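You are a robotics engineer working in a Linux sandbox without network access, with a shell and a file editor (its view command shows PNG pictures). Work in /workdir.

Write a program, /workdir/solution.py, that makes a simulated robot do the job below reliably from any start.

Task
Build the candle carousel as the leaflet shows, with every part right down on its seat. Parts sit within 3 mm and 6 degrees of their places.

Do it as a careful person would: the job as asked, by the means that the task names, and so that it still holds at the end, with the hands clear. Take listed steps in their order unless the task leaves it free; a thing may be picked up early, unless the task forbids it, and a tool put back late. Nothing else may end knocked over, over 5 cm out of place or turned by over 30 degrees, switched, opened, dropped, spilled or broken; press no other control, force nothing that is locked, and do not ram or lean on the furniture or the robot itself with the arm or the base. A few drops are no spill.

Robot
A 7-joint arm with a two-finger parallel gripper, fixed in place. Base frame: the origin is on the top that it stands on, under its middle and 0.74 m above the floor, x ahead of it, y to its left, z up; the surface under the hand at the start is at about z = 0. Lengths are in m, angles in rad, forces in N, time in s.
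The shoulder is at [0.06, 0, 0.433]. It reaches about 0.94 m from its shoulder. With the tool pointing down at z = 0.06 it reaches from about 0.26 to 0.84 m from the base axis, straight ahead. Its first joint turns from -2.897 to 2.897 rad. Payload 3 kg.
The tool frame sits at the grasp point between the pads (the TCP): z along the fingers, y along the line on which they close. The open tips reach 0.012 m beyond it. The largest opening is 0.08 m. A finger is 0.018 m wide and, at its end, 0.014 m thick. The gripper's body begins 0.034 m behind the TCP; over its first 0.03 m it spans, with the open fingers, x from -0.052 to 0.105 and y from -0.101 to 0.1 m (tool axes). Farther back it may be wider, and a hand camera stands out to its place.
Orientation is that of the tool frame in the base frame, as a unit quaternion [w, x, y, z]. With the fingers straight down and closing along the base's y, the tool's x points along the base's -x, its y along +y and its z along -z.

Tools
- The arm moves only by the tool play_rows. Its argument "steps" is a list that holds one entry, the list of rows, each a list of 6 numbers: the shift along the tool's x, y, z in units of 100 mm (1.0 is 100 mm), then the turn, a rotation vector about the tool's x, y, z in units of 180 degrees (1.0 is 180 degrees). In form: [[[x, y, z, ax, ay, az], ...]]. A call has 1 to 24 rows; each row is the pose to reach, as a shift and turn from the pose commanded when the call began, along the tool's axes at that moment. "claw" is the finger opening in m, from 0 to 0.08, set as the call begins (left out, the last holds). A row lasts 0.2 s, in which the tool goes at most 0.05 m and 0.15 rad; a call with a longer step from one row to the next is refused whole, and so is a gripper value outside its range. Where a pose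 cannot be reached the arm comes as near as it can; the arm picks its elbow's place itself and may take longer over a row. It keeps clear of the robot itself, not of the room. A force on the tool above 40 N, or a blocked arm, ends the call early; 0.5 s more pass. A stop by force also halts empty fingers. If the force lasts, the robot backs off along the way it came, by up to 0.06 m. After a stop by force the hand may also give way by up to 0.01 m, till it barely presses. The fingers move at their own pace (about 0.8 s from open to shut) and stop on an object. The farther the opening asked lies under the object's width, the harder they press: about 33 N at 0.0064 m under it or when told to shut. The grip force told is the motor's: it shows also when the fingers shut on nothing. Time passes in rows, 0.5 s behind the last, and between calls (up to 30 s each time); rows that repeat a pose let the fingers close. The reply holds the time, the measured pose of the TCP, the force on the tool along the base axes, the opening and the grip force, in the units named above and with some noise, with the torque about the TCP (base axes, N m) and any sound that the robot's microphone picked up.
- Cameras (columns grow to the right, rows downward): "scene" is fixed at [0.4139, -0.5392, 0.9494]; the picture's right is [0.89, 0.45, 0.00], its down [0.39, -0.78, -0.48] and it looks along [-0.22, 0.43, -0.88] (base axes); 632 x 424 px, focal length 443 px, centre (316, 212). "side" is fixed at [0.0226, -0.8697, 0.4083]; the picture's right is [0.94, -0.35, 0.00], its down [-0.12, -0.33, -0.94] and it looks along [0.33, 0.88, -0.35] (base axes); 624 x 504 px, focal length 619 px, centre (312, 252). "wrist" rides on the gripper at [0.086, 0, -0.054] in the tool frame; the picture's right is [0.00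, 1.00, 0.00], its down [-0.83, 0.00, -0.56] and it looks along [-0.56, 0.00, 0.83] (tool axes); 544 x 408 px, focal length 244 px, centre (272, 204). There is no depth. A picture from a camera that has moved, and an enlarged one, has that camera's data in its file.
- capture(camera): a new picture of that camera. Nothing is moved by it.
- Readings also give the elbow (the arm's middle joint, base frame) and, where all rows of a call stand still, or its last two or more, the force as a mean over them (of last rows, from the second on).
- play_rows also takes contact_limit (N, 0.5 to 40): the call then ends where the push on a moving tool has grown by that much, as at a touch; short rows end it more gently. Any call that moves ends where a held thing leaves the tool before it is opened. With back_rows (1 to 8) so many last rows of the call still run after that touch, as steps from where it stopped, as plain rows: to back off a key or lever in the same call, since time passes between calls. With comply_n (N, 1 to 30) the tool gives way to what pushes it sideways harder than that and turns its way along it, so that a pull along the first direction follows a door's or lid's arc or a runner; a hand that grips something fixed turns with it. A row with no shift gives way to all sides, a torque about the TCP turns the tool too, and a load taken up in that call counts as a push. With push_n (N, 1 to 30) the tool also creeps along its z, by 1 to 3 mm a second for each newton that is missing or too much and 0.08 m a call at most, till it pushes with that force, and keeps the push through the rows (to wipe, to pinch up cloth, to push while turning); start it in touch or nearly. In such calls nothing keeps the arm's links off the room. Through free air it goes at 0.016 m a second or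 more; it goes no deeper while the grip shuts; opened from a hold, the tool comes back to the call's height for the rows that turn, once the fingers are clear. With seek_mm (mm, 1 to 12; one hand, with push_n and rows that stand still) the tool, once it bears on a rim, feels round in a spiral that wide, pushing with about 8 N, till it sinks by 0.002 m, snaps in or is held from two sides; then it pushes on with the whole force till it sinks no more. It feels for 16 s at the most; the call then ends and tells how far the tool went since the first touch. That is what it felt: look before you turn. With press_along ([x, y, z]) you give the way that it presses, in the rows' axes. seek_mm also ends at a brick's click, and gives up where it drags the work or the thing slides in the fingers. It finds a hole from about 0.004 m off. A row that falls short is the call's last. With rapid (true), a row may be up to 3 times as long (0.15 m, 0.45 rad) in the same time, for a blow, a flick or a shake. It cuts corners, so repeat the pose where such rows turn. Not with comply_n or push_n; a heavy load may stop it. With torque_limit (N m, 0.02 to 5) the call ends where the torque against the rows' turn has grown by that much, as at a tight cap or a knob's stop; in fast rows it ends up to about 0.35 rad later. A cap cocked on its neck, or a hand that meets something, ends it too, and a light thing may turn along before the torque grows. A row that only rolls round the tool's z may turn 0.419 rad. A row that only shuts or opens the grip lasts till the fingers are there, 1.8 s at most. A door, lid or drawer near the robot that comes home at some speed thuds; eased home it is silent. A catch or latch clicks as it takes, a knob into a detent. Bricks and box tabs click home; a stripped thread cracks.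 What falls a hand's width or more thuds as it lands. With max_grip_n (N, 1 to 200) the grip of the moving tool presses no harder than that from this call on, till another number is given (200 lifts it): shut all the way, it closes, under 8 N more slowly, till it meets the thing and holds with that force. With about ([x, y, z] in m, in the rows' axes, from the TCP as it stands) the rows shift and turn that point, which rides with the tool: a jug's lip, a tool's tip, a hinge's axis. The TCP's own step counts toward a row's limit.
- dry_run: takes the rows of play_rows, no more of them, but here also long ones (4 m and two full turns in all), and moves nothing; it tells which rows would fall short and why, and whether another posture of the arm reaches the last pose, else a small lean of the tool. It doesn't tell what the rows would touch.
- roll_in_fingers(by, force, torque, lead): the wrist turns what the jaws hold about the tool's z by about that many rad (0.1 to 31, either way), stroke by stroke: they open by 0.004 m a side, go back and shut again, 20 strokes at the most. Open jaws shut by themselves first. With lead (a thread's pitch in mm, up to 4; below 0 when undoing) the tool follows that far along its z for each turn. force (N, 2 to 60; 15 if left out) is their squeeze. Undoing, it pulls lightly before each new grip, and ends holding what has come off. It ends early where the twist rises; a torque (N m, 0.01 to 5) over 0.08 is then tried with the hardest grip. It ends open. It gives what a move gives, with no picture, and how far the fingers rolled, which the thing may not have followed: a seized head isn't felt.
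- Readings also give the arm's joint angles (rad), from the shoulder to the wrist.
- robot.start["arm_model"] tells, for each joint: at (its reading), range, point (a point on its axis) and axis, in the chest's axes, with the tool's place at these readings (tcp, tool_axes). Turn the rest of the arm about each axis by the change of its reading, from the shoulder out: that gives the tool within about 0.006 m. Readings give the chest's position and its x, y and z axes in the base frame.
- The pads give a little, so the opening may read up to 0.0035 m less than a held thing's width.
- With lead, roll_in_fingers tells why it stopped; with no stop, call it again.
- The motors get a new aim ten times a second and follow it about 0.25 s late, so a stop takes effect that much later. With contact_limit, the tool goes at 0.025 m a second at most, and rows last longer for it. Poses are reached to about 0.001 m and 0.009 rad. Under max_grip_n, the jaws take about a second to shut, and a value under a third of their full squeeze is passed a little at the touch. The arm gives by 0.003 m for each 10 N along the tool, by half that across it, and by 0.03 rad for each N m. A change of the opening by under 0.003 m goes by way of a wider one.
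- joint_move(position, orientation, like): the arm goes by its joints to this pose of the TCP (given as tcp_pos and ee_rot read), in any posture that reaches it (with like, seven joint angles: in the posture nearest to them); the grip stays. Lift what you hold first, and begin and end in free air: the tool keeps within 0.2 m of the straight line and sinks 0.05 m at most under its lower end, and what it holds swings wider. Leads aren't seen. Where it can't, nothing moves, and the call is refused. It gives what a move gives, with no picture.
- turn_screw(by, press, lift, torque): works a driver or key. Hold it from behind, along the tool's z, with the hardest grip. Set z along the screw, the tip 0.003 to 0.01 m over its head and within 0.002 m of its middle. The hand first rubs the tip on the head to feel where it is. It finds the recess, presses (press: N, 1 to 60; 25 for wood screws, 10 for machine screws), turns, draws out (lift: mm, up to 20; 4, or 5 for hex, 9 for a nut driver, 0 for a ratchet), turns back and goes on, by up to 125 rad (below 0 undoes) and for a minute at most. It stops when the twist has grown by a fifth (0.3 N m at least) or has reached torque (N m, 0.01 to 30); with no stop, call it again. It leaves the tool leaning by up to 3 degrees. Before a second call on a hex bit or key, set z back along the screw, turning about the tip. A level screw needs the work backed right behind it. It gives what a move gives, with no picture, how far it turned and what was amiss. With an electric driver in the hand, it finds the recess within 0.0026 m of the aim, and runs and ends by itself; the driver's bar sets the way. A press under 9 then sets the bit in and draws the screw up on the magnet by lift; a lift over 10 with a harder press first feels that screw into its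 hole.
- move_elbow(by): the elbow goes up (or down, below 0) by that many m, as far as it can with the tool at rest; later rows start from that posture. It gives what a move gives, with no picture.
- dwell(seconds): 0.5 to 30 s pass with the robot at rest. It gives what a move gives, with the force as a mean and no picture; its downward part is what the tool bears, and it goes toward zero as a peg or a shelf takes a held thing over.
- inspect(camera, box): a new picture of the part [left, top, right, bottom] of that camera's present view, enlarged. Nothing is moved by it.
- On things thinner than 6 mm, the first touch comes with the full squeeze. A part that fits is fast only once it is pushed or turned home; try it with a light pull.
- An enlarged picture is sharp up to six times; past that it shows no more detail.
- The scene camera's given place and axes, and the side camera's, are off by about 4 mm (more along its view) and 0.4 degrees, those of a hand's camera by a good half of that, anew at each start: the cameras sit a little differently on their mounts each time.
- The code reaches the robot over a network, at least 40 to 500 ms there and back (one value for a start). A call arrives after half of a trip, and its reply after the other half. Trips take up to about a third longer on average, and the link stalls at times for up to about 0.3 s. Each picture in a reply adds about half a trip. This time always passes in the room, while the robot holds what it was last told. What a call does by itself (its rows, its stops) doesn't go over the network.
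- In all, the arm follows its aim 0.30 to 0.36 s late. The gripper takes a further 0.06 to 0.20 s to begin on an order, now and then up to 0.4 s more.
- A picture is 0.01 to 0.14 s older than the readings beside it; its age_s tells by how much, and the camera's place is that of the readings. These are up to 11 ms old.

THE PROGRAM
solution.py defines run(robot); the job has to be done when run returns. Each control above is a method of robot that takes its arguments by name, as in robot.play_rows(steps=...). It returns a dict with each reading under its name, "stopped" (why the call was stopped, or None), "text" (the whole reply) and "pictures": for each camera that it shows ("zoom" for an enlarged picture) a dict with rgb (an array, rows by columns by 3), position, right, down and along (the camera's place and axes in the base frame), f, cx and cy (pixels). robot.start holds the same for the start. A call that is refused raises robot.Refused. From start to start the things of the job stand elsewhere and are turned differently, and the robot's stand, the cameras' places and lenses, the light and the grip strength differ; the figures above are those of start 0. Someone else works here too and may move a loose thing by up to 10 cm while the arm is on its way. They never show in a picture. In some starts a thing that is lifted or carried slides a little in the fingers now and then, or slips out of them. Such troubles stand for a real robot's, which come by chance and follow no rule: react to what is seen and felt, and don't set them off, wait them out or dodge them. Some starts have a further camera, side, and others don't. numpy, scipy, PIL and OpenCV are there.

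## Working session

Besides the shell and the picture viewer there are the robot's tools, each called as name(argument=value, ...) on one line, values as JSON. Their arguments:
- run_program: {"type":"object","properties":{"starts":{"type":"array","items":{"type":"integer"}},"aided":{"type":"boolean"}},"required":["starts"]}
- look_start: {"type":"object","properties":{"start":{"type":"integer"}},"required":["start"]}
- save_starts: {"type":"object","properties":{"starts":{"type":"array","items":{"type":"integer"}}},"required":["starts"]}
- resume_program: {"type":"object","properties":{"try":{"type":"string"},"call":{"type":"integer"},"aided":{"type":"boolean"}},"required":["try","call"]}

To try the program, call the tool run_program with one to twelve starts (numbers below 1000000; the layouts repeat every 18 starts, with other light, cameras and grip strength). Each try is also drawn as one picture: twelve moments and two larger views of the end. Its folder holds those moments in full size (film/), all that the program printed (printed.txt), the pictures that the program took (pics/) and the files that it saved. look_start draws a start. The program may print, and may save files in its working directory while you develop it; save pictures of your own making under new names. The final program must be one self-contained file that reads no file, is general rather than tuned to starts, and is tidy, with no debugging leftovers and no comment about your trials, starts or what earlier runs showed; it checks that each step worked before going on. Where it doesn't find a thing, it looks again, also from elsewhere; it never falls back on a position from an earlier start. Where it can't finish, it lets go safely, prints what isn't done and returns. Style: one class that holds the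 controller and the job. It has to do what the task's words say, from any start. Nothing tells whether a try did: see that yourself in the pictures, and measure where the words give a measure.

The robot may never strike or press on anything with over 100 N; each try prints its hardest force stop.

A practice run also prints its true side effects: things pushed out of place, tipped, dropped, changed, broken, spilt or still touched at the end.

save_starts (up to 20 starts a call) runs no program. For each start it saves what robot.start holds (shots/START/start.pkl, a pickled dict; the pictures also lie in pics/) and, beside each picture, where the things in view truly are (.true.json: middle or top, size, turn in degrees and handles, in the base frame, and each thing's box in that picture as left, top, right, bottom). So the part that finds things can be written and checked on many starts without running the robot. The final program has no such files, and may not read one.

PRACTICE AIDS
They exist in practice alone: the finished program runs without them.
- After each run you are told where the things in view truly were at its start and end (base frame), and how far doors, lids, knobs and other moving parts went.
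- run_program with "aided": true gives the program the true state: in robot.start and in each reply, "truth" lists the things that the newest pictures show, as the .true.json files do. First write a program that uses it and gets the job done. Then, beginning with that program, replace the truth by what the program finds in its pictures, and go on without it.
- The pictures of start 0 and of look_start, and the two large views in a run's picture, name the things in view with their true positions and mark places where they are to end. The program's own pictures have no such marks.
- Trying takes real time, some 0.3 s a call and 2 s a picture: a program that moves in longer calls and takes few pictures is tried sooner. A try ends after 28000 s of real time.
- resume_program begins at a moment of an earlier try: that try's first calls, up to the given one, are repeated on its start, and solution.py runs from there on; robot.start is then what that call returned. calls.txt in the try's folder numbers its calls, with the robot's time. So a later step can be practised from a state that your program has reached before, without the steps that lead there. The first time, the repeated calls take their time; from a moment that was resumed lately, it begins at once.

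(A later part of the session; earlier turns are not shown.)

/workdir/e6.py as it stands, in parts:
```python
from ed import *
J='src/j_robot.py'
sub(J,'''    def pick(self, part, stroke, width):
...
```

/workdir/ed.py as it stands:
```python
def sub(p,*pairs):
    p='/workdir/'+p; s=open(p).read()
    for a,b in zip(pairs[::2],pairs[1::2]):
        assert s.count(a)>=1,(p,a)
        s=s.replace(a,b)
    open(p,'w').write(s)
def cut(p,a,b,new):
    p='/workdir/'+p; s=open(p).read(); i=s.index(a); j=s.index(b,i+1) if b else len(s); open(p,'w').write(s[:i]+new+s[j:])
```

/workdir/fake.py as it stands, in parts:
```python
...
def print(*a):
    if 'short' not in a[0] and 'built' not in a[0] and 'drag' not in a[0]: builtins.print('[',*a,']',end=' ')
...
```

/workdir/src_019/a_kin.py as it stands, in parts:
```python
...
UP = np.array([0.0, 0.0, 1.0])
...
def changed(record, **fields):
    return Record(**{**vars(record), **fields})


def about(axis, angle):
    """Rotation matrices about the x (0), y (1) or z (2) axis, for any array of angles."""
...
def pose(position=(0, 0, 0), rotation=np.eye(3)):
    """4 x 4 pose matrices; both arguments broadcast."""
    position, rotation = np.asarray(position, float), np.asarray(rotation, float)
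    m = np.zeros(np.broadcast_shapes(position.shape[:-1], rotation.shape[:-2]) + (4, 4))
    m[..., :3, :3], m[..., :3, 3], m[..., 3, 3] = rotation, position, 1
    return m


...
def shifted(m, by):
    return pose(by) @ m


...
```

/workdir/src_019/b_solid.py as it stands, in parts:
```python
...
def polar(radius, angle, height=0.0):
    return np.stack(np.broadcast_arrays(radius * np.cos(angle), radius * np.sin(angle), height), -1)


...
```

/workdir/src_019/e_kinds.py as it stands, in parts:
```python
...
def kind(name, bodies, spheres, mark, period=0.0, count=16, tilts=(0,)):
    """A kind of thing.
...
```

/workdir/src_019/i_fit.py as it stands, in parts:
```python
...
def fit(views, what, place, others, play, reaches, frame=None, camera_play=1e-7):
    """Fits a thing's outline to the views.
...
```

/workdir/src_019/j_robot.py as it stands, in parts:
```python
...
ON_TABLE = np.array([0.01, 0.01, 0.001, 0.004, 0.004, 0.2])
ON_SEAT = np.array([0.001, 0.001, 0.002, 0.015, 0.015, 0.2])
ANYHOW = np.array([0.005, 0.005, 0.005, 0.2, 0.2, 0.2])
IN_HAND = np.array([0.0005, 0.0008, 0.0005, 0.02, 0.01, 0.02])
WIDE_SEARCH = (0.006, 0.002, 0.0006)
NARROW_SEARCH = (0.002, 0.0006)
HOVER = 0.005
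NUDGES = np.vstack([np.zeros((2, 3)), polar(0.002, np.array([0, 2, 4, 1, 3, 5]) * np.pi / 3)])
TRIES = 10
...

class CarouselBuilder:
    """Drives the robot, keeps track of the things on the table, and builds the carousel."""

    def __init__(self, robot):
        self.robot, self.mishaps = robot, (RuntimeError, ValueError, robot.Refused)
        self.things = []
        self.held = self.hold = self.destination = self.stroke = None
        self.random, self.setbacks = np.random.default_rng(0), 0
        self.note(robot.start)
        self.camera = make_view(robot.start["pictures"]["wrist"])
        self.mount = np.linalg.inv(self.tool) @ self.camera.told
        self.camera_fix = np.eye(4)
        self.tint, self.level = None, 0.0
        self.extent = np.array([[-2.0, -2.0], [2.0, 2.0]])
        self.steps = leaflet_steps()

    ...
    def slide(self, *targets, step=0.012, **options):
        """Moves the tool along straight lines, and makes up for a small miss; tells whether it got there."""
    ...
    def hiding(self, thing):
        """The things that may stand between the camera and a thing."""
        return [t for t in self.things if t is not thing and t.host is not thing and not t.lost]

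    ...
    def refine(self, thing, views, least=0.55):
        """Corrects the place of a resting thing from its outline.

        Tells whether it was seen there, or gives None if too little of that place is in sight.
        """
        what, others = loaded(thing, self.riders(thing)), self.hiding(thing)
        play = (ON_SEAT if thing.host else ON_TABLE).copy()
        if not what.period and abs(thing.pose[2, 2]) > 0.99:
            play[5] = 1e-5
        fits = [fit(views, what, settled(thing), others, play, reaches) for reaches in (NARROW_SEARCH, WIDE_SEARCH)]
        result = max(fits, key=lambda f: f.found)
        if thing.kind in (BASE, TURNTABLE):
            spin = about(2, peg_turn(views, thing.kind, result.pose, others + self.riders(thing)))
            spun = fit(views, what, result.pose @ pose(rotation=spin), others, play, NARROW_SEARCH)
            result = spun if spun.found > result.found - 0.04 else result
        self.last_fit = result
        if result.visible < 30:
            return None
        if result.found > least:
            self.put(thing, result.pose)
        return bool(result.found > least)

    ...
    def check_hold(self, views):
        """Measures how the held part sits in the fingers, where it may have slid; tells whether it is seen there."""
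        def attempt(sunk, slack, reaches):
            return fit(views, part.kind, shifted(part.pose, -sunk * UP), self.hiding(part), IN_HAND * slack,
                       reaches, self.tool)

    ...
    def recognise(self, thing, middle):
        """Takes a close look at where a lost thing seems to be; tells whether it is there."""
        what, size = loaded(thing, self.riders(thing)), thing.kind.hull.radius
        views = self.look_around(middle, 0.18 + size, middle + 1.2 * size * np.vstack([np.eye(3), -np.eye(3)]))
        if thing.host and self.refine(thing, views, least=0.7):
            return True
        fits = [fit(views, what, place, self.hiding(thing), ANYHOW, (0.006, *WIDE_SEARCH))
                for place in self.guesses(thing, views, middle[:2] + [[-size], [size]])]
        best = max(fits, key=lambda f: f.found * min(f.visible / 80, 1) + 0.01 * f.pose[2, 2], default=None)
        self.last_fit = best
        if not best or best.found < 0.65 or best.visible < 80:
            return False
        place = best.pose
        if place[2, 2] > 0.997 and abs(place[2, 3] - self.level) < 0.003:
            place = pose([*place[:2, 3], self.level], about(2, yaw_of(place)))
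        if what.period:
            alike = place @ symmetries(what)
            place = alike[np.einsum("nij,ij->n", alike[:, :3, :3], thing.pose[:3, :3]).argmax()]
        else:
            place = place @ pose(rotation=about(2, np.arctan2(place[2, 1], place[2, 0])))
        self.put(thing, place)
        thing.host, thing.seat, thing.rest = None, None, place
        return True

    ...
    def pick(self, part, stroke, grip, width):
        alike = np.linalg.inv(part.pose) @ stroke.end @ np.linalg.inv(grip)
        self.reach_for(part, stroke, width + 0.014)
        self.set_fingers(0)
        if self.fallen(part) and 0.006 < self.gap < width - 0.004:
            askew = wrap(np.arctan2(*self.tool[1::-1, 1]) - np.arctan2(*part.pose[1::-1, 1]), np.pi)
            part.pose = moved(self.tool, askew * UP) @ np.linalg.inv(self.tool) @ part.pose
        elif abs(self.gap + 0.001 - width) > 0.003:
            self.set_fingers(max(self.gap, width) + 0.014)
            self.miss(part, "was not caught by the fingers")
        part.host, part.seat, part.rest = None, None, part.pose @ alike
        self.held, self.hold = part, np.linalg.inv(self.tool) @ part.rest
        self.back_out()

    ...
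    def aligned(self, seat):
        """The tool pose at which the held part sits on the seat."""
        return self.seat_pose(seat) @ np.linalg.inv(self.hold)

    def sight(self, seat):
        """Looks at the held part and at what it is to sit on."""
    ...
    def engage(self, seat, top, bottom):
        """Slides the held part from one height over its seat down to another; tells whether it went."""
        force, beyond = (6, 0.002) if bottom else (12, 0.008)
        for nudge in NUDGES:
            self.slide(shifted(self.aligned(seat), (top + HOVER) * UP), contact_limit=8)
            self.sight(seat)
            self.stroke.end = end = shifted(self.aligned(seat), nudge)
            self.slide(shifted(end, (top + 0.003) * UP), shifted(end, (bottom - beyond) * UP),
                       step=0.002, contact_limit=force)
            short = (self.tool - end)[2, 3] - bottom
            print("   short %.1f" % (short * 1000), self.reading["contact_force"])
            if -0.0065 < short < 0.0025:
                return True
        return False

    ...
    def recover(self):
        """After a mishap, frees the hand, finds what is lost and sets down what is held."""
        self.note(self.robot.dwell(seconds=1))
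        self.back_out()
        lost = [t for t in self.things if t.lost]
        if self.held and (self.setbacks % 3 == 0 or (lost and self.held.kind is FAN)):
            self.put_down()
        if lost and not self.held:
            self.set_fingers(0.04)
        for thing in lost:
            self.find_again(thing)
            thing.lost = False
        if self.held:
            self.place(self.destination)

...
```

```bash
cd /workdir && cat src/h_grips.py src/i_fit.py src/e_kinds.py
```

```text
# ---------------------------------------------------------------- grips and seats

PAD_MIDDLE = 0.00275
LEANS = np.radians([-60, -52, -45, -35, -26, -18, -10, 0, 10, 20, 30, 40, 48, 55, 62, 70, 78, *range(84, 300, 8)])


def spins(count, period=2 * np.pi):
    return pose(rotation=about(2, np.arange(count) * period / count))


def add_grips(what, spots, turns=np.eye(4)[None], above=0):
    """Gives a kind grips, from spots (x, y, z of the pads' middle, width, cost) and turns about its axis.

    However they lean, the finger tips stay above the given height.
    """
    for x, y, z, width, cost in spots:
        for lean in LEANS:
            axes = tool_axes(0.0, lean)
            middle = np.array([x, y, max(z, above + 9.25 * abs(np.cos(lean)) + 9 * abs(np.sin(lean)))])
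            tool = pose(middle / 1000 - PAD_MIDDLE * axes[:, 2], axes)
            if hand_room(turns[:1] @ tool, what.balls, width / 1000 + 0.008)[0] > 0.003:
                what.grips = np.concatenate([what.grips, turns @ tool])
                what.widths = np.r_[what.widths, [width / 1000] * len(turns)]
                what.grip_costs = np.r_[what.grip_costs, [cost + 0.15 * lean ** 2 + 1.5 * min(lean, 0) ** 2] * len(turns)]


add_grips(BASE, [(0, side * 34.5, 0, 75, 0) for side in (1, -1)], spins(8)[1::2], above=27)
add_grips(TURNTABLE, [(0, 0, 140, 5, 0), (0, 0, 158, 5, 0.5), (0, 0, 80, 13.6, 2)], spins(12, np.pi))
add_grips(GNOME, [(0, 0, 19, 26.6, 0), (0, 0, 24, 26.6, 0.4), (0, 0, 43, 18.4, 1.2)])
add_grips(TREE, [(0, 0, 16, 29, 0.2), (0, 0, 30, 24, 0), (0, 0, 44, 17, 1.2)])
add_grips(PILLAR, [(0, 0, 80, 16, 0), (0, 0, 101, 18.6, 0.4), (0, 0, 55, 16, 1.5)])
add_grips(CROSS, [(x, 0, 0, 22, (abs(x) - 36) / 30) for x in (-36, -50, -64, 64)], above=2)
add_grips(CROSS, [(0, 0, 0, 49, 3)], spins(8)[1:2], above=2)
add_grips(CUP, [(0, 0, 0, 20, 0)], above=18)
add_grips(CUP, [(0, 0, 0.5, 23.6, 2)], above=-20)
add_grips(CANDLE, [(0, 0, 52, 14, 0.3), (0, 0, 40, 14, 0), (0, 0, 31, 14, 0.1)])
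add_grips(FAN, [(0, 0, 0, 24, 0)], spins(2, np.pi / 5), above=35)


def symmetries(what):
    """The turns about its axis that leave a kind of thing looking the same."""
    return spins(round(2 * np.pi / what.period) if what.period else 24)


def tip_depth(tools, part):
    """How far the tools must be raised for the finger tips to clear what a part rests on."""
    floor = max(apply(part.pose, part.kind.hull.corners)[:, 2].min(), 0)
    tips = tools[:, 2, 3] + 0.012 * tools[:, 2, 2] - 0.009 * abs(tools[:, 2, 0])
    return np.maximum(floor + 0.0015 - tips, 0)


def proper_grips(part):
    """Those of its kind's grips that come at a part from above."""
    what, turns = part.kind, symmetries(part.kind)
    tools = part.pose @ turns @ what.grips[:, None]
    tools = tools[np.arange(len(tools)), tools[..., 2, 2].argmin(1)]
    lift = tip_depth(tools, part)
    keep = (tools[:, 2, 2] < -0.15) & (lift < 0.007)
    return Record(poses=(what.grips @ pose(lift[:, None] * tools[:, 2, :3]))[keep], turns=turns,
                  widths=what.widths[keep], costs=what.grip_costs[keep])


def makeshift_grips(part):
    """Grips at any angle across a fallen part, which may swing round as the fingers close."""
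    what = part.kind
    offsets, yaws, leans = np.array(block(np.linspace(-0.7, 0.7, 5), np.arange(24) * np.pi / 12, LEANS[4:15:2])).T
    tools = pose(apply(part.pose, what.hull.middle * (1 + offsets[:, None])), tool_axes(yaws, leans))
    lift = tip_depth(tools, part)
    poses = np.linalg.inv(part.pose) @ shifted(tools, lift[:, None] * UP)
    x, y, _, radius = np.moveaxis(abs(carried(np.linalg.inv(poses), what.balls)), -1, 0)
    across = np.sqrt(np.maximum(radius ** 2 - np.maximum(x - 0.009, 0) ** 2, 0))
    widths = np.ceil(((y + across) * (across > 0)).max(1) / 0.002) * 0.004
    keep = (lift < 0.009) & (widths < 0.074) & (hand_room(poses, what.balls, 0.08) > 0.004)
    return Record(poses=poses[keep], turns=spins(1), widths=widths[keep], costs=(40 * widths + 2 * offsets ** 2)[keep])


def at_mm(position, yaw=0.0):
    return pose(np.asarray(position) / 1000, about(2, yaw))


def seats(what, host, positions, *depths, yaw=0.0):
    """Where parts of a kind sit on their host, and the heights (mm) over that at which they engage."""
    return [Record(kind=what, host=host, local=at_mm(p, yaw), turns=symmetries(what), depths=np.array(depths) / 1000)
            for p in positions]


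def table_seat(what, position, tilts):
    """A seat on the table at which a part may rest at any of the tilts."""
    turns = []
    for tilt in tilts:
        rest = pose(rotation=about(1, tilt))
        rest[2, 3] = -apply(rest, what.hull.corners)[:, 2].min()
        turns += [spins(16) @ rest @ flip for flip in spins(2 if tilt else 1)]
    return Record(kind=what, host=None, local=pose(position), turns=np.concatenate(turns), depths=np.array([0.004]))


def leaflet_steps():
    return [seats(TURNTABLE, BASE, [(0, 0, 25)], 14),
            seats(GNOME, TURNTABLE, FIGURE_PEGS[:1], 10) + seats(TREE, TURNTABLE, FIGURE_PEGS[1:], 10),
            seats(PILLAR, BASE, WOODEN_PEGS, 14),
            seats(CROSS, BASE, [(0, 0, 138)], 62, 14, yaw=np.pi / 4),
            seats(CUP, BASE, BRASS_PINS, 10),
            seats(CANDLE, BASE, BRASS_PINS + [0, 0, 16], 14),
            seats(FAN, TURNTABLE, [(0, 0, 145)], 30)]


# ---------------------------------------------------------------- fitting outlines

def make_thing(what, place):
    """A thing of some kind. It keeps the height and tilt at which it rests until it is moved."""
    return Record(kind=what, pose=place, rest=place, host=None, seat=None, lost=False)


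def loaded(thing, riders):
    """The kind of a thing, enlarged by the things that sit on it."""
    added, rows = [], [thing.kind.probes]
    for rider in riders:
        local = np.linalg.inv(thing.pose) @ settled(rider)
        added += [Record(colour=b.colour, solids=[carried_solid(local, s) for s in b.solids])
                  for b in rider.kind.bodies]
        rows.append(np.c_[apply(local, rider.kind.probes[:, :3]), rider.kind.probes[:, 3:] * [1, 0.25]])
    covers = [s for b in added for s in b.solids]
    bare = [Record(colour=b.colour, solids=[s for s in b.solids if outside_by(s.middle[None], covers) > 0])
            for b in thing.kind.bodies]
    rows = np.vstack(rows) / [1, 1, 1, 1, 1 + 0.25 * len(riders)]
    return changed(thing.kind, bodies=[b for b in bare + added if b.solids], probes=rows)


def settled(thing):
    """The thing's pose, put back on its seat, or to the height and tilt at which it rests."""
    if thing.host:
        seat = thing.host.pose @ thing.seat.local
        return seat @ pose(rotation=about(2, yaw_of(np.linalg.inv(seat) @ thing.pose)))
    change = thing.pose[:3, :3] @ thing.rest[:3, :3].T
    shift = middle_of(thing.kind, thing.pose)
    place = moved(thing.rest, np.array([0, 0, yaw_of(change)]))
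    return shifted(place, (shift - middle_of(thing.kind, place)) * [1, 1, 0])


def nearest_depth(view, pixels, things):
    """The depth at which each pixel's ray first meets the hand or one of the things."""
    depth, ways = depth_of(view, pixels, view.hand, view.tool), unit(rays(view, pixels))
    for thing in things:
        to = middle_of(thing.kind, thing.pose) - view.pose[:3, 3]
        if (to @ to - (ways @ to) ** 2 < thing.kind.hull.radius ** 2).any():
            depth = np.minimum(depth, depth_of(view, pixels, thing.kind.solids, thing.pose))
    return depth


def peg_turn(views, what, place, others):
    """The turn about its axis that brings a disc's pegs to where the views show them."""
    angles = np.linspace(-0.5, 0.5, 181) * what.period
    places, evidence = place @ pose(rotation=about(2, angles)), np.zeros(len(angles))
    disc = [s for b in what.bodies if not b.pegs for s in b.solids]
    for view in views:
        for part in (b for b in what.bodies if b.pegs):
            tips = apply(places, np.array([s.middle + 0.002 * UP for s in part.solids]))
            pixels, depth = project(view, tips.reshape(-1, 3))
            front = np.minimum(nearest_depth(view, pixels, others), depth_of(view, pixels, disc, place))
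            colours = colours_at(view, pixels)
            weight = (front > depth) * (colours < GLARE) * np.clip(view.f / depth / 1000, 0, 1) ** 2
            evidence += (weight * (MATCH[part.colour, colours] - 0.25)).reshape(len(angles), -1).sum(1)
    evidence = np.convolve(np.pad(evidence, 2, "wrap"), np.ones(5) / 5, "valid")
    return angles[(evidence - 0.5 * np.minimum(abs(angles) / 0.01, 1)).argmax()]


def open_outline(view, what, part, place, others):
    """The points and normals of the outline of one body of a thing that nothing hides."""
    scale = view.f / norm(middle_of(what, place) - view.pose[:3, 3])
    points, normals = outline(view, part.solids, place, np.clip(part.solids[0].radius * scale / 20, 1.5, 7))
    pixels, depth = project(view, apply(place, points))
    siblings = [s for b in what.bodies if b is not part for s in b.solids]
    keep = np.ones(len(points), bool)
    for side in (-1, 1):
        beside = pixels + side * (2 + 0.0005 * scale) * normals
        front = np.minimum(nearest_depth(view, beside, others), depth_of(view, beside, siblings, place))
        keep &= (front > depth - 0.002 - 4 / scale) & (colours_at(view, beside) != HIDDEN)
    return points[keep], normals[keep]


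def edge_offsets(view, pixels, normals, colour, reach):
    """How far along each normal the edge of a patch of the colour lies, and how distinct it is."""
    step = max(0.5, reach / 16)
    inset = int(np.ceil(2.5 / step))
    count = int(reach / step) + inset + 3
    offsets = np.arange(-count, count + 1) * step
    line = pixels[:, None] + offsets[:, None] * normals[:, None]
    image = cv2.GaussianBlur(view.rgb, (0, 0), max(0.7, 0.6 * step))
    aside = normals[:, None, ::-1] * [1, -1]
    rgb = sum(sample(image, line + k * aside) for k in (-1, 0, 1)) / 3
    slope = np.gradient(np.log(rgb + 12), axis=1)
    light = slope.mean(-1)
    contrast = np.sqrt(norm(slope - light[..., None]) ** 2 + 0.06 * light ** 2) / min(step, 1)
    colours = colours_at(view, line)
    match, known = MATCH[colour, colours], colours != HIDDEN
    merit = contrast * (0.15 + np.roll(match, inset, 1)) * (1 - 0.75 * np.roll(match, -inset, 1))
    merit *= np.roll(known, inset, 1) & np.roll(known, -inset, 1) & (abs(offsets) <= reach)
    best = (merit * np.exp(-0.7 * (offsets / reach) ** 2)).argmax(1)
    rows, around = np.arange(len(best))[:, None], np.maximum(best, 3)[:, None] + np.arange(-3, 4)
    steep = norm(np.gradient(rgb, axis=1))[rows, around]
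    steep = np.maximum(steep - 0.4 * steep.max(1, keepdims=True), 1e-9)
    return (steep * offsets[around]).sum(1) / steep.sum(1), np.minimum(merit[rows[:, 0], best] / 0.012, 1) ** 2


def trace(views, what, place, others, reach):
    """Pairs the outline of a thing with the edges seen within reach (m) of it."""
    traces = []
    for view in views:
        for part in what.bodies:
            points, normals = open_outline(view, what, part, place, others)
            if len(points) > 5:
                pixels, depth = project(view, apply(place, points))
                scale = view.f / np.median(depth)
                span = max(2.0, reach * scale)
                offsets, trust = edge_offsets(view, pixels, normals, part.colour, span)
                traces.append(Record(view=view, points=points, normals=normals, trust=trust, span=span,
                                     edges=pixels + offsets[:, None] * normals, noise=0.35 + 0.00008 * scale))
    return traces


def misfit(t, place, frames):
    """How far a trace's edges lie outside the outline, and how that changes with twists in the frames."""
    points = apply(place, t.points)
    pixels, depth = project(t.view, points)
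    inward = ((pixels - t.view.centre) * t.normals).sum(1) / t.view.f
    pull = np.c_[t.normals, -inward] @ t.view.pose[:3, :3].T * (t.view.f / depth)[:, None]
    slopes = [v @ f[:3, :3] for f in frames for v in (pull, np.cross(points - f[:3, 3], pull))]
    return ((t.edges - pixels) * t.normals).sum(1), np.hstack(slopes)


def fit(views, what, place, others, play, reaches, frame=None, camera_play=1e-7):
    """Fits a thing's outline to the views.

    play tells how far the thing is expected to be shifted and turned, along the axes of the frame
    (by default the room's, at the thing's middle). With camera_play, the camera's seat on the hand
    is corrected too. The result holds the pose, the share of the visible outline that was found,
    the number of visible outline points, and the camera's correction.
    """
    frame = pose(middle_of(what, place)) if frame is None else frame
    local, seats = np.linalg.inv(frame) @ place, [v.pose for v in views]
    stiffness = np.diag(np.r_[play, np.broadcast_to(camera_play, 6)] ** -2.0)
    state, traces, normal = np.zeros(12), [], stiffness
    for reach in reaches:
        traces = trace(views, what, place, others, reach)
        for sharpness in (1.5, 3, 5, 6, 6):
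            normal, pull = stiffness.copy(), -stiffness @ state
            for t in traces:
                miss, slopes = misfit(t, place, (frame @ twist(state[:6]), t.view.pose))
                slopes[:, 6:] *= -1
                weight = t.trust * min(1, 16 / len(miss)) / t.noise ** 2
                weight = weight / (1 + (miss / max(t.span / sharpness, t.noise)) ** 2) ** 2
                normal += slopes.T @ (slopes * weight[:, None])
                pull += slopes.T @ (miss * weight)
            state += np.linalg.solve(normal, pull)
            place = frame @ twist(state[:6]) @ local
            for view, seat in zip(views, seats):
                view.pose = seat @ twist(state[6:])
    hits = np.concatenate([[]] + [(t.trust > 0.1) & (abs(misfit(t, place, [frame])[0]) < 2.5 * t.noise)
                                  for t in traces])
    return Record(pose=place, found=hits.sum() / max(len(hits), 1), visible=len(hits),
                  camera=twist(state[6:]), doubt=np.sqrt(np.diag(np.linalg.inv(normal)))[:6])


# ---------------------------------------------------------------- the kit (drawn in mm)

QUARTERS = np.arange(4) * np.pi / 2
WOODEN_PEGS = polar(68, QUARTERS + np.pi / 4, 23)
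BRASS_PINS = polar(93, QUARTERS, 23)
FIGURE_PEGS = polar(33, QUARTERS[::2], 17)
RACK_PEGS = np.array(block((-75, -25, 25, 75), (26,), (12,)))
RACK_SOCKETS = RACK_PEGS * [1, -1, 1]


def body(colour, solids, weight=1.0, are_pegs=False):
    """Solids of one colour; the weight is their share in recognising the thing."""
    return Record(colour=COLOURS.index(colour), solids=solids, weight=weight, pegs=are_pegs)


def pegs(colour, places, radius, height, chamfer, weight):
    profile = [(radius, 0), (radius, height - chamfer), (radius - chamfer, height)]
    return body(colour, [s for at in places for s in turned(profile, at=at)], weight, True)


def probe_rows(points, colour, weight):
    return np.c_[points, np.tile([colour, weight / len(points)], (len(points), 1))]


def probes(bodies, count):
    """Points that should show a body's colour, and points beside it that should not."""
    random, rows = np.random.default_rng(0), []
    for b in (b for b in bodies if b.weight):
        corners = np.vstack([s.corners for s in b.solids])
        points = random.uniform(corners.min(0), corners.max(0), (400 * count, 3))
        inner = np.vstack([points[outside_by(points, b.solids) < 0][:count], [s.middle for s in b.solids]])
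        beside = np.repeat(inner, 30, 0)
        beside = random.permutation(beside + polar(0.02, random.uniform(0, 2 * np.pi, len(beside))))
        beside = beside[outside_by(beside, b.solids) > 0.006][:count]
        weight = b.weight / sum(other.weight for other in bodies)
        rows += [probe_rows(inner, b.colour, weight), probe_rows(beside, b.colour, -0.8 * weight)]
    return np.vstack(rows)


def kind(name, bodies, spheres, mark, period=0.0, count=16, tilts=(0,)):
    """A kind of thing.

    The mark is a point inside its first body, the period is that of its symmetry,
    and the tilts are those at which it can be laid on the table.
    """
    solids = [s for b in bodies for s in b.solids]
    hull = solid(np.vstack([s.corners for s in solids]) * 1000)
    return Record(name=name, bodies=bodies, solids=solids, hull=hull, balls=balls(*spheres),
                  mark=np.array(mark) / 1000, period=period, probes=probes(bodies, count),
                  tilts=np.radians(tilts), grips=np.zeros((0, 4, 4)), widths=[], grip_costs=[])


def axis_balls(*pairs):
    return [(0, 0, z, r) for r, z in pairs]


def fan_blades():
    blade = np.vstack([block((x,), (-w, w), (-0.8, 0.8)) for x, w in ((15, 4.1), (88, 20.9), (97.9, 10))])
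    blade = blade @ about(0, 0.407).T + [0, 0, 18]
    return [solid(blade @ about(2, k * np.pi / 5).T) for k in range(10)]


BASE = kind("base", [
    body("walnut", turned([(110.3, 0), (112.6, 2.4), (112.6, 14.2), (108.6, 23)]), 4),
    pegs("beech", WOODEN_PEGS, 3.85, 14.2, 1.3, 0.5), pegs("brass", BRASS_PINS, 2.7, 10.2, 1.3, 0.2),
    body("brass", turned([(13.9, 23), (13.9, 25)]), 0.5), pegs("brass", [(0, 0, 25)], 3, 14, 1.3, 0)],
    [*[ring(r, 11.5, 12, n) for r, n in ((101, 48), (83, 30), (62, 20), (40, 12), (18, 6))],
     np.c_[WOODEN_PEGS + [0, 0, 9], [5] * 4], np.c_[BRASS_PINS + [0, 0, 6], [4] * 4], (0, 0, 35, 4)],
    (0, 0, 20), np.pi / 2, 30)
TURNTABLE = kind("turntable", [
    body("white", turned([(49.9, 10.8), (49.9, 17)], [(20, 0), (20, 10.8)]), 3),
    body("beech", turned([(6.8, 17), (6.8, 92)])), pegs("beech", FIGURE_PEGS, 2.8, 10, 1, 0.4),
    body("grey", turned([(2.45, 92), (2.45, 174), (1.5, 175)]), 0)],
    [*[ring(r, 12, 6, n) for r, n in ((44, 36), (32, 20), (19, 10))], np.c_[FIGURE_PEGS + [0, 0, 6], [4, 4]],
     ring(14, 6, 6, 8), chain((0, 0, 22, 7.5), (0, 0, 87, 7.5), 8), chain((0, 0, 97, 3), (0, 0, 173, 3), 5)],
    (0, 0, 14), np.pi, 24)
GNOME = kind("gnome", [
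    body("blue", turned([(11.5, 0), (13.2, 13.5), (13.3, 21.4), (6.3, 34)]), 2),
    body("red", turned([(9.1, 46), (1, 64.2)])),
    body("beech", turned([(6.3, 34), (8.6, 38.4), (9.1, 46)]), 0)],
    axis_balls((13.5, 11), (13.5, 20), (9, 32), (9.5, 42), (8, 50), (5, 57), (2.5, 62)), (0, 0, 10))
TREE = kind("fir tree", [
    body("green", turned([(11.9, 0), (11.9, 13)], [(14.4, 13), (8, 28.2)], [(12, 28.2), (4.8, 43.3)],
                         [(8.5, 43.3), (0.3, 62)]))],
    axis_balls((13, 10), (14.5, 14), (11, 22), (12, 29), (8.5, 37), (8.5, 44), (5, 52), (3, 59)), (0, 0, 18))
PILLAR = kind("pillar", [
    body("beech", turned([(11, 0), (11, 16.5), (7.8, 21.3)], [(7.8, 21.3), (8, 26.5), (8, 115)],
                         [(8, 26.5), (9.45, 32.8), (8, 37)], [(8, 94.3), (9.3, 100.3), (8, 106.5)],
                         [(4, 115), (4, 127.5), (2.7, 129)]))],
    [(0, 0, 9, 12), chain((0, 0, 22, 9), (0, 0, 109, 9), 8), *axis_balls((4.5, 119), (4.5, 125))], (0, 0, 60))
CROSS = kind("top cross", [
    body("walnut", [solid(block((-81, 81), (-11, 11), (0, 10))), solid(block((-11, 11), (-81, 81), (0, 10)))])],
    [chain((-76, y, 5, 6.3), (76, y, 5, 6.3), 9)[:, order]
     for y in (-5.5, 5.5) for order in ([0, 1, 2, 3], [1, 0, 2, 3])], (0, 0, 6), np.pi / 2, 40)
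CUP = kind("candle cup", [
    body("brass", turned([(11.8, 0), (11.8, 2), (6.7, 11.4)], [(6.7, 11.4), (15.9, 15.4), (15.9, 16)],
                         [(9.8, 16), (9.8, 30)]))],
    [ring(8, 4, 4, 8), ring(13, 15, 3, 14), (0, 0, 21, 11)], (0, 0, 15), tilts=(0, 75, 113))
CANDLE = kind("candle", [body("red", turned([(7, 0), (7, 65), (1.5, 72)]))],
              [chain((0, 0, 6, 7.3), (0, 0, 64, 7.3), 7), (0, 0, 76, 3)], (0, 0, 36))
FAN = kind("fan wheel", [
    body("red", turned([(15.8, 0), (15.8, 29.3), (11.9, 33.2)], [(11.9, 33.2), (11.9, 49), (9, 52.3), (1, 55.3)])),
    body("beech", fan_blades(), 2)],
    [(0, 0, 15, 17), (0, 0, 42, 13.5), *[ring(r, 19, 11, n) for r, n in ((88, 40), (70, 28), (50, 18), (30, 10))]],
    (0, 0, 35), np.pi / 5, 40)
RACK = kind("rack", [
    body("oak", [solid(block((-100, 100), (-47.5, 47.5), (0, 12)))]),
    pegs("oak", RACK_SOCKETS, 12, 10, 0.5, 0), pegs("beech", RACK_PEGS, 3.9, 10, 1, 0)],
    [*[chain((-92, y, 3, 9), (92, y, 3, 9), 14) for y in np.linspace(-39, 39, 6)],
     np.c_[RACK_SOCKETS, [13] * 4], np.c_[RACK_PEGS + [0, 0, 8], [5] * 4]], (0, 0, 10), 2 * np.pi, 30)
FULL_RACK = kind("rack", [RACK.bodies[0]] + [
    body(colour, [solid(s.corners * 1000 + at) for at in places for s in part.solids])
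    for colour, part, places in (("beech", PILLAR, RACK_PEGS), ("red", CANDLE, RACK_SOCKETS))],
    [RACK.balls * 1000], (0, 0, 10), 2 * np.pi, 24)
LEAFLET = kind("leaflet", [
    body("white", [solid(block((0, 4), (-203, 203), (0,)) + block((150, 154), (-203, 203), (265,)))])],
    [*[chain((x, -194, z, 12), (x, 194, z, 12), 19) for x, z in np.linspace((12, 0), (156, 254), 17)],
     *[chain((x, -165, z, 35), (x, 165, z, 35), 45)
       for x, z in ((70, 20), (120, 20), (170, 20), (130, 90), (150, 160))]], (5, 0, 9), 2 * np.pi)


def leaflet_border(inset):
    """Points along the foot and the lower sides of the leaflet, this far inside its edge."""
    foot = [(inset / 2, y) for y in np.linspace(-170, 170, 4)]
    sides = [(up, side * (203 - inset)) for up in (12, 26, 40) for side in (-1, 1)]
    return np.array([(0.49 * up, y, max(0.87 * up, 0)) for up, y in foot + sides]) / 1000


LEAFLET.probes = np.vstack([probe_rows(leaflet_border(side * inset), TABLE, -side / 6)
                            for inset in (3, 8, 16, 30, 55, 90) for side in (1, -1)])
```

```bash
cd /workdir && cat devhook.py x_drop.py lg.sh al.sh fk.sh
```

```text
import pickle, time, traceback, builtins
np.set_printoptions(precision=3, suppress=True, linewidth=220)
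_log = open("log.txt", "w"); _all = open("all.txt", "w"); RESUME = None; PDROP = {}; MAXDROPS = 3; SEED = None; PHASES = ["way", "way", "way", "near", "hover"]
def log(*a): builtins.print(*a, file=_log, flush=True)
def print(*a):
    log("##", *a)
    if a[0].startswith(("Giving", "Not done", "The car")): builtins.print(a[0][:90])
def mm(v): return "(" + " ".join("%.1f" % (x * 1000) for x in v) + ")"
KINDS = {k.name: k for k in (BASE, RACK, TURNTABLE, FAN, CROSS, GNOME, TREE, CUP, LEAFLET, PILLAR, CANDLE)}

def save_state(s, path):
    flat = [x for st in s.steps for x in st]
    def seat(x): return None if x is None else next((i for i, y in enumerate(flat) if y is x), None) if x.host is not RACK else (x.local, x.depths)
    th = [{**vars(t), "kind": t.kind.name, "host": next((i for i, o in enumerate(s.things) if o is t.host), None), "seat": seat(t.seat)} for t in s.things]
    pickle.dump(dict(things=th, q=s.q, **{k: getattr(s, k) for k in ("camera", "mount", "camera_fix", "tint", "level", "extent")}), open(path, "wb"))
def load_state(s, path):
    d = pickle.load(open(path, "rb")); flat = [x for st in s.steps for x in st]; d.pop("q")
    s.things = [Record(**{**vars(make_thing(KINDS[t["kind"]], t["pose"])), **t, "kind": KINDS[t["kind"]]}) for t in d.pop("things")]; vars(s).update(d)
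    for t in s.things:
        if t.host is not None: t.host = s.things[t.host]; t.seat = flat[t.seat] if isinstance(t.seat, int) else Record(kind=t.kind, host=RACK, turns=symmetries(t.kind), local=t.seat[0], depths=t.seat[1])
def resumed(b):
    b.assemble(); b.withdraw()

class Spy:
    def __init__(s, r): s.r = r; s.start = r.start if "wrist" in r.start.get("pictures", {}) else {**r.dwell(seconds=0.5), "pictures": r.capture(camera="wrist")["pictures"]}; s.Refused = r.Refused; s.n = 0; s.truth = []; s.t = 0
    def __getattr__(s, name):
        def call(**kw):
            s.n += 1; t0 = time.time()
            try: o = getattr(s.r, name)(**kw)
            except s.r.Refused as e: log("   REFUSED", s.n, name, e, np.round(kw.get("like", []), 2), np.round(kw.get("position", []), 3)); s.n -= 1; raise
            s.t += time.time() - t0
            if name not in ("capture", "inspect"):
                k = dict(kw)
                if "steps" in k: st = k.pop("steps")[0]; k["rows"] = len(st); k["last"] = np.round(st[-1], 3).tolist()
                if name == "joint_move": k = np.round(k["like"], 2).tolist()
                builtins.print(s.n, name, k, "->", "t", o["time_s"], o["tcp_pos"], "F", o["contact_force"], "M", o["moment"], "gap", o["finger_gap"], o["gripper_force"], "q", o["joint angles"], "|", o["stopped"], [l for l in o["text"].split("\n") if "sound" in l or "heard" in l], file=_all, flush=True)
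            if o.get("pictures"): s.truth = o.get("truth", [])
            extra = [l for l in o["text"].split("\n") if "short" in l]
            if extra or (o["stopped"] and "as much as was asked" not in o["stopped"]): log("   !!", s.n, name, o["stopped"], extra)
            return o
        return call

class Dev(CarouselBuilder):
    def err(s, t):
        T = [x for x in s.robot.truth if t.kind.name in x["name"] and (t.kind is CUP) == ("cup" in x["name"])]
        if not T: return ""
        m = middle_of(t.kind, t.pose); x = min(T, key=lambda x: norm(m - x["centre"]))
        return "err" + mm(m - x["centre"]) + (" tilt %s" % x["tilt"] if x["tilt"] else "") + (" dyaw %.1f" % np.degrees(wrap(yaw_of(t.pose) - np.radians(x["yaw"]), t.kind.period)) if t.kind.period else "")
    def persist(s, action, *a):
        if not s.held and s.things: save_state(s, "state%04d.pkl" % s.robot.n)
        return super().persist(action, *a)
    def picture(s, points=None):
        v = super().picture(points); v.n = s.robot.n
        d = {k: x for k, x in vars(v).items() if k not in ("colours", "past_hand", "hand")}; d["rgb"] = v.rgb.astype(np.uint8)
        d.update(things=[(t.kind.name, t.pose) for t in s.things], held=[t is s.held for t in s.things], tint=s.tint, truth=s.robot.truth, q=s.q, extent=s.extent)
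        pickle.dump(d, open("v%04d.pkl" % s.robot.n, "wb"))
        return v
    def refine(s, t, views, *a, **k):
        b = t.pose; ok = super().refine(t, views, *a, **k); r = s.last_fit
        log("   %d see %s %s %.2f/%d d%s z%.1f doubt%s %s" % (s.robot.n, t.kind.name, "" if ok else "FAIL" if ok is False else "HID", r.found, r.visible, mm((r.pose - b)[:3, 3]), r.pose[2, 3] * 1e3, mm(r.doubt[:3]), s.err(t)))
        return ok
    def check_hold(s, views):
        b = s.tool @ s.hold; t = s.held
        try: return super().check_hold(views)
        finally:
            r = s.last_fit
            log("   %d hold %.2f/%d d%s rot%s doubt%s %s" % (s.robot.n, r.found, r.visible, mm((r.pose - b)[:3, 3]), mm(turn_vector(r.pose[:3, :3] @ b[:3, :3].T)), mm(r.doubt[:3]), s.err(t)))
    def guesses(s, t, views, area):
        t0 = time.time(); g = super().guesses(t, views, area)
        log("   %d guesses %s views %s %.0fs" % (s.robot.n, t.kind.name, [v.n for v in views][:4], time.time() - t0), [mm(middle_of(t.kind, p)) + " %.0f" % np.degrees(np.arccos(min(p[2, 2], 1))) for p in g[:3]]); return g
    def recognise(s, t, middle):
        ok = super().recognise(t, middle); r = s.last_fit
        log("   %d EVENT recognise %s %s" % (s.robot.n, t.kind.name, ok), r and "%.2f/%d z%.0f tilt %.0f" % (r.found, r.visible, middle_of(t.kind, r.pose)[2] * 1e3, np.degrees(np.arccos(min(r.pose[2, 2], 1)))), s.err(t)); return ok
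    drop = None; drops = 0; dice = np.random.default_rng(SEED)
    def pick(s, part, *a):
        super().pick(part, *a); s.drop = None
        if s.drops < MAXDROPS and not s.setbacks and s.dice.random() < PDROP.get(part.kind.name, 0): s.drop = s.dice.choice(PHASES)
    def let_drop(s):
        log("   %d EVENT drop %s %s at %s" % (s.robot.n, s.held.kind.name, s.drop, mm(s.held.pose[:3, 3]))); s.drop = None; s.drops += 1
        d = polar(0.004, s.dice.uniform(0, 7)); g = s.gap
        T = np.array([shifted(s.tool, k * d) for k in (1, 2, 3)]); h, s.held = s.held, None
        s.play(T, claw=g + 0.012); s.held = h; s.set_fingers(0)
    def swing(s, a, b):
        if s.held and s.drop == "way" and s.dice.random() < 0.6:
            super().swing(a, a + s.dice.uniform(0.05, 0.95) * (b - a)); s.let_drop()
        super().swing(a, b)
    def sight(s, seat):
        if s.drop == "way" or s.drop == "near" or (s.drop == "hover" and s.stroke): s.let_drop()
        return super().sight(seat)
    def calibrate(s, views):
        super().calibrate(views); log("camera", mm(s.camera_fix[:3, 3]), mm(turn_vector(s.camera_fix[:3, :3])))
    def st(s, st): return "cost %.1f lean %.0f yaw %.0f out%s q%s" % (st.cost, np.degrees(np.arctan2(st.end[2, 0], -st.end[2, 2])), np.degrees(np.arctan2(st.end[0, 1], -st.end[1, 1])), mm(st.out), st.q.round(1))
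    def reach_for(s, t, st, *a):
        log("%d t=%.0f REACH %s at %s %s" % (s.robot.n, s.reading["time_s"], t.kind.name, mm(t.pose[:3, 3]), s.st(st))); return super().reach_for(t, st, *a)
    def engage(s, seat, top, bottom):
        log("%d PLACE %s gap %.1f holdy %.1f %s" % (s.robot.n, seat.kind.name, s.gap * 1e3, s.hold[1, 3] * 1e3, s.st(s.stroke))); return super().engage(seat, top, bottom)

def run(robot):
    t0 = time.time(); spy = Spy(robot)
    try:
        b = Dev(spy)
        if RESUME: load_state(b, RESUME); spy.n = int(RESUME[-8:-4]); resumed(b)
        else: b.build()
    except Exception: log(traceback.format_exc()); builtins.print(traceback.format_exc()[-80:])
    builtins.print("real %.0f s, in calls %.0f s" % (time.time() - t0, spy.t))
PDROP = {"candle cup": 0.25, "candle": 0.25, "pillar": 0.15, "gnome": 0.2, "fir tree": 0.2, "turntable": 0.15, "top cross": 0.2, "fan wheel": 0.5}
#!/bin/bash
for d in runs/$1_start*; do echo "== $d"; grep -E "Trying|!!|FAIL|REFUSED|Error|Not done|EVENT" $d/log.txt | sed -E 's/doubt\([^)]*\)//; s/; the commanded pose.*//; s/## Trying again://; s/ +/ /g' | cut -c1-130 | uniq -c | sed -E 's/^ *1 //' | head -${2:-14}; done
#!/bin/bash
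awk -v a=$2 -v b=$3 '$1>=a && $1<=b' runs/$1/all.txt | sed -E "s/ M \[[^]]*\]//; s/; the commanded pose.*//; s/'//g; s/, /,/g; s/the force on the tool changed by as much as was asked/CONTACT/" | cut -c1-260
#!/bin/bash
(OMP_NUM_THREADS=1 python fake.py 0 1 2 3 4 5 6 7 8 > f0.txt 2>&1 & OMP_NUM_THREADS=1 python fake.py 9 10 11 12 13 14 15 16 17 > f1.txt 2>&1; wait)
cat f0.txt f1.txt | sed -E 's/[a-z]{3}:[01]\.[0-9] //g; s/>[01]\.[0-9]\/-?[0-9]+ //g; s/\[ site[^]]*\] [^ ]* ([0-9.]{3})[^]]*\]/site \1/' | cut -c1-400
```

```bash
cd /workdir && cat > e7.py <<'EOF'
from ed import *
J='src/j_robot.py'
sub(J,
"ON_SEAT = np.array([0.001, 0.001, 0.002, 0.015, 0.015, 0.2])","ON_SEAT = np.array([0.001, 0.001, 0.0007, 0.015, 0.015, 0.2])",
"IN_HAND = np.array([0.0005, 0.0008, 0.0005, 0.02, 0.01, 0.02])\n",
"""HELD_FAST = np.array([0.001, 0.001, 0.0007, 0.008, 0.004, 0.008])
HELD_SLIDING = np.array([0.001, 0.001, 0.004, 0.008, 0.004, 0.008])
HELD_ANYHOW = np.array([0.004, 0.002, 0.004, 0.1, 0.1, 0.1])

""",
"NUDGES = np.vstack([np.zeros((2, 3)), polar(0.002, np.array([0, 2, 4, 1, 3, 5]) * np.pi / 3)])",
"NUDGES = 0.0018 * np.array([(0, 0), (0, 0), (1, 0), (-1, 0), (0, 1), (0, -1), (2, 0), (-2, 0)])",
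'''class CarouselBuilder:''',
'''def level_frame(tool):
    """An upright frame at the tool, with its y along the line on which the fingers close."""
    return pose(tool[:3, 3], about(2, np.arctan2(-tool[0, 1], tool[1, 1])))


class CarouselBuilder:''',
"self.random, self.setbacks = np.random.default_rng(0), 0","self.random, self.setbacks, self.fumbles = np.random.default_rng(0), 0, 0",
"self.held, self.hold = part, np.linalg.inv(self.tool) @ part.rest\n","self.held, self.hold, self.fumbles = part, np.linalg.inv(self.tool) @ part.rest, 0\n",
"""        if self.held and (self.setbacks % 3 == 0 or""","""        self.fumbles += 1
        if self.held and (self.fumbles % 2 == 0 or""")
cut(J,"        def attempt(sunk, slack, reaches):","        self.last_fit = result\n        if result.found > 0.5:",
'''        def attempt(sunk, play, reaches, doubt):
            tried = fit(views, part.kind, shifted(part.pose, -sunk * UP), self.hiding(part), play,
                        reaches + NARROW_SEARCH, level_frame(self.tool))
            return changed(tried, merit=tried.visible * max(tried.found - 0.6 - doubt, 0) + tried.found - doubt)

        part = self.held
        fits = [attempt(0, HELD_FAST, (0.003,), 0), attempt(0.005, HELD_SLIDING, (0.003,), 0.04)]
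        if max(f.found for f in fits) < 0.9:
            slides = np.arange(0.011, min(part.kind.hull.radius, 0.06), 0.007)
            fits += [attempt(sunk, HELD_SLIDING, (0.004,), 0.06) for sunk in slides]
            fits.append(attempt(0, HELD_ANYHOW, (0.012, 0.006), 0.1))
        result = max(fits, key=lambda f: f.merit)
''')
cut(J,"        for nudge in NUDGES:","        return False\n\n    def place",
'''        for attempt, nudge in enumerate(NUDGES):
            self.slide(shifted(self.aligned(seat), (top + HOVER) * UP), contact_limit=8)
            self.sight(seat)
            self.stroke.end = end = shifted(self.aligned(seat), level_frame(self.tool)[:3, :2] @ nudge)
            self.slide(shifted(end, (top + 0.003) * UP), shifted(end, (bottom - beyond) * UP),
                       step=0.002, contact_limit=force)
            short = (self.tool - end)[2, 3] - bottom
            print("   short %.1f" % (short * 1000), self.reading["contact_force"])
            if short < -0.0065:
                self.hold = np.linalg.inv(self.tool) @ shifted(self.held.pose, -short * UP)
            elif short < 0.0025 + 0.0007 * min(attempt, 3):
                return True
''')
sub('src/h_grips.py',
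"""                what.grip_costs = np.r_[what.grip_costs, [cost + 0.15 * lean ** 2 + 1.5 * min(lean, 0) ** 2] * len(turns)]""",
"""                what.grip_costs = np.r_[what.grip_costs, [cost + lean_cost(lean)] * len(turns)]""",
'''def add_grips(''','''def lean_cost(lean):
    """Upright grips are best; around 1 rad the camera looks along the part and cannot judge its height."""
    return 0.15 * lean ** 2 + 1.5 * min(lean, 0) ** 2 + 0.5 * (abs(lean - 1.02) < 0.1)


def add_grips(''')
EOF
python e7.py && ./mk.sh && cat hev.py | head -60 && cat src/a_kin.py | sed -n 1,175p
```

```text
from dev import *
from multiprocessing import Pool
cv2.setNumThreads(1)
E=pickle.load(open('holds2.pkl','rb'))
def aabb(what,P): c=apply(P,what.hull.corners); return (c.min(0)+c.max(0))/2
def error(e,P):
    o=e['obs'][1]; d=aabb(KINDS[e['kind']],P)-o['x']['centre']-e['seat_err']; y=unit(o['tool'][:3,1]*[1,1,0]); x=np.cross(UP,y)
    return np.r_[np.array([d@x,d@y,d[2]])*1000,np.degrees(tilt_of(P))-o['x']['tilt']]
def views(e,k):
    o=e['obs'][k]; vs=[L(e['run'],n) for n in (o['n'],o['n2'])]; return vs,[t for i,t in enumerate(vs[0].things) if i!=e['i']]
def report(names,res):
    for k in ('turntable','gnome','fir tree','pillar','candle cup','candle'):
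        I=[i for i,e in enumerate(E) if e['kind']==k]
        for j,nm in enumerate(names):
            r=np.array([res[i][j] for i in I]); print('%-10s %-8s n%d'%(k,nm,len(r)),'mean',r.mean(0).round(1),'sd',r.std(0).round(1),'max',abs(r).max(0).round(1))
def go(f,names):
    with Pool(2) as p: res=p.map(f,E,8)
    report(names,res); return res
def one(e):
    vs,others=views(e,1); what=KINDS[e['kind']]; T=vs[0].tool; P=T@e['hold']
    return [error(e,Q) for Q in (P,fit(vs,what,P,others,IN_HAND,NARROW_SEARCH,T).pose,fit(vs,what,P,others,np.array([.001,.001,.001,.008,.004,.008]),NARROW_SEARCH,T).pose)]
if __name__=='__main__': go(one,['gripped','now','stiff'])
from contextlib import suppress
from types import SimpleNamespace as Record

import cv2
import numpy as np
from scipy.spatial import ConvexHull
from scipy.spatial.transform import Rotation

UP = np.array([0.0, 0.0, 1.0])

# ---------------------------------------------------------------- the arm

SHOULDER = np.array([0.06, 0.0, 0.433])
UPPER_ARM = np.array([0.0825, 0.0, 0.316])
FOREARM = np.array([-0.0825, 0.0, 0.384])
WRIST_TO_TCP = np.array([-0.088, 0.0, 0.207])
JOINT_LOW = np.array([-2.862, -1.727, -2.862, 0.105, -2.862, -0.575, -3.647])
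JOINT_HIGH = np.array([2.862, 1.727, 2.862, 3.036, 2.862, 3.124, 2.076])


def changed(record, **fields):
    return Record(**{**vars(record), **fields})


def about(axis, angle):
    """Rotation matrices about the x (0), y (1) or z (2) axis, for any array of angles."""
    angle = np.asarray(angle, float)
    i, j = (axis + 1) % 3, (axis + 2) % 3
    m = np.zeros(angle.shape + (3, 3))
    m[..., axis, axis] = 1
    m[..., i, i] = m[..., j, j] = np.cos(angle)
    m[..., j, i] = np.sin(angle)
    m[..., i, j] = -np.sin(angle)
    return m


def turn(vector):
    return Rotation.from_rotvec(vector).as_matrix()


def turn_vector(matrix):
    return Rotation.from_matrix(matrix).as_rotvec()


def norm(v):
    return np.linalg.norm(v, axis=-1)


def unit(v):
    return v / np.maximum(norm(v), 1e-12)[..., None]


def wrap(angle, period=2 * np.pi):
    return (angle + period / 2) % period - period / 2


def pose(position=(0, 0, 0), rotation=np.eye(3)):
    """4 x 4 pose matrices; both arguments broadcast."""
    position, rotation = np.asarray(position, float), np.asarray(rotation, float)
    m = np.zeros(np.broadcast_shapes(position.shape[:-1], rotation.shape[:-2]) + (4, 4))
    m[..., :3, :3], m[..., :3, 3], m[..., 3, 3] = rotation, position, 1
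    return m


def twist(six):
    """Poses from shifts and rotation vectors."""
    return pose(six[..., :3], turn(six[..., 3:]))


def apply(m, points):
    """Points (n, 3) carried by poses (..., 4, 4)."""
    return points @ np.swapaxes(m[..., :3, :3], -1, -2) + m[..., None, :3, 3]


def shifted(m, by):
    return pose(by) @ m


def apart(a, b):
    return norm((a - b)[..., :3, 3])


def angle_between(a, b):
    return norm(turn_vector(a[:3, :3].T @ b[:3, :3]))


def yaw_of(m):
    return np.arctan2(m[..., 1, 0], m[..., 0, 0])


def tilt_of(m):
    return np.arccos(np.clip(m[2, 2], -1, 1))


def tool_axes(yaw, lean):
    """Fingers down, the camera's side towards yaw, the wrist leaning away from that side."""
    return about(2, yaw) @ about(0, np.pi) @ about(1, lean)


def link_poses(q):
    """Poses of the upper arm, the elbow, the forearm, the wrist and the tool."""
    r3 = about(2, q[..., 0]) @ about(1, q[..., 1]) @ about(2, q[..., 2])
    elbow = SHOULDER + r3 @ UPPER_ARM
    r4 = r3 @ about(1, q[..., 3])
    wrist = elbow + r4 @ FOREARM
    r5 = r4 @ about(2, q[..., 4])
    r6 = r5 @ about(1, q[..., 5])
    tool = pose(wrist + r6 @ WRIST_TO_TCP, r6 @ about(2, q[..., 6]))
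    return pose(SHOULDER, r3), pose(elbow, r4), pose(wrist, r5), pose(wrist, r6), tool


def postures(tools, step=0.1, margin=0.06):
    """All postures for tool poses (n, 4, 4), sampled over the last joint: (which pose, joints)."""
    q7 = np.arange(JOINT_LOW[6] + margin, JOINT_HIGH[6] - margin, step)
    index, q7 = np.repeat(np.arange(len(tools)), len(q7)), np.tile(q7, len(tools))
    r6 = tools[index, :3, :3] @ about(2, -q7)
    reach = tools[index, :3, 3] - r6 @ WRIST_TO_TCP - SHOULDER
    a, b = norm(UPPER_ARM), norm(FOREARM)
    cosine = (norm(reach) ** 2 - a * a - b * b) / (2 * a * b)
    q4 = np.arccos(np.clip(cosine, -1, 1)) + np.arccos(UPPER_ARM @ FOREARM / (a * b))
    in4 = about(1, -q4) @ UPPER_ARM + FOREARM
    in6 = np.einsum("nij,ni->nj", r6, reach)
    ratio = in4[:, 2] / np.hypot(in6[:, 0], in6[:, 2])
    keep = np.flatnonzero((cosine < 0.97) & (q4 < JOINT_HIGH[3] - margin) & (abs(ratio) < 1))
    sign, keep = np.repeat([1, -1], len(keep)), np.tile(keep, 2)
    index, q7, r6, q4, in4, in6, ratio = (v[keep] for v in (index, q7, r6, q4, in4, in6, ratio))
    q6 = wrap(sign * np.arccos(ratio) - np.arctan2(in6[:, 0], in6[:, 2]))
    in5 = np.einsum("nij,nj->ni", about(1, q6), in6)
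    q5 = wrap(np.arctan2(0, in4[:, 0]) - np.arctan2(in5[:, 1], in5[:, 0]))
    r3 = r6 @ about(1, -q6) @ about(2, -q5) @ about(1, -q4)
    q1, q2 = np.arctan2(r3[:, 1, 2], r3[:, 0, 2]), np.arccos(np.clip(r3[:, 2, 2], -1, 1))
    q3 = np.arctan2(r3[:, 2, 1], -r3[:, 2, 0])
    q = np.vstack([np.c_[q1, q2, q3, q4, q5, q6, q7],
                   np.c_[wrap(q1 + np.pi), -q2, wrap(q3 + np.pi), q4, q5, q6, q7]])
    inside = ((q > JOINT_LOW + margin - 1e-9) & (q < JOINT_HIGH - margin)).all(1)
    return np.tile(index, 2)[inside], q[inside]


def swivel(q):
    """How far the elbow is swung out of the upright plane through shoulder and wrist."""
    links = link_poses(q)
    line = unit(links[2][..., :3, 3] - SHOULDER)
    side = unit(np.cross(UP, line))
    elbow = links[1][..., :3, 3] - SHOULDER
    return np.arctan2((elbow * side).sum(-1), (elbow * np.cross(line, side)).sum(-1))


def jacobian(q):
    """How the tool shifts (rows 0-2) and turns (rows 3-5) with each joint, for postures (n, 7)."""
    upper, elbow, forearm, wrist, tool = link_poses(q)
    axes = np.stack([np.broadcast_to(UP, (len(q), 3)), about(2, q[:, 0])[:, :, 1], upper[:, :3, 2],
                     upper[:, :3, 1], elbow[:, :3, 2], forearm[:, :3, 1], wrist[:, :3, 2]], 1)
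    points = np.stack([link[:, :3, 3] for link in (upper, upper, upper, elbow, wrist, wrist, tool)], 1)
    return np.concatenate([np.cross(axes, points[:, 6:] - points), axes], -1).swapaxes(1, 2)


def follow(q, tool):
    """The postures nearest to q (n, 7) that bring the tool to a pose close by."""
    for _ in range(3):
        now = link_poses(q)[4]
        error = np.c_[tool[..., :3, 3] - now[:, :3, 3],
                      turn_vector(tool[..., :3, :3] @ now[:, :3, :3].swapaxes(1, 2))]
        q = q + (np.linalg.pinv(jacobian(q)) @ error[..., None])[..., 0]
    return q


def joint_room(q):
    return np.minimum(q - JOINT_LOW, JOINT_HIGH - q)


def awkwardness(q):
    """A cost for a swung-out elbow, twisted links and joints near their limits."""
    tight = np.maximum(1 - joint_room(q) / 0.3, 0)
    twisted = (q - (JOINT_LOW + JOINT_HIGH) / 2) ** 2 @ [0, 0, 0.08, 0, 0.06, 0, 0.02]
    return 0.5 * swivel(q) ** 2 + twisted + 2 * (tight ** 2).sum(-1)
```

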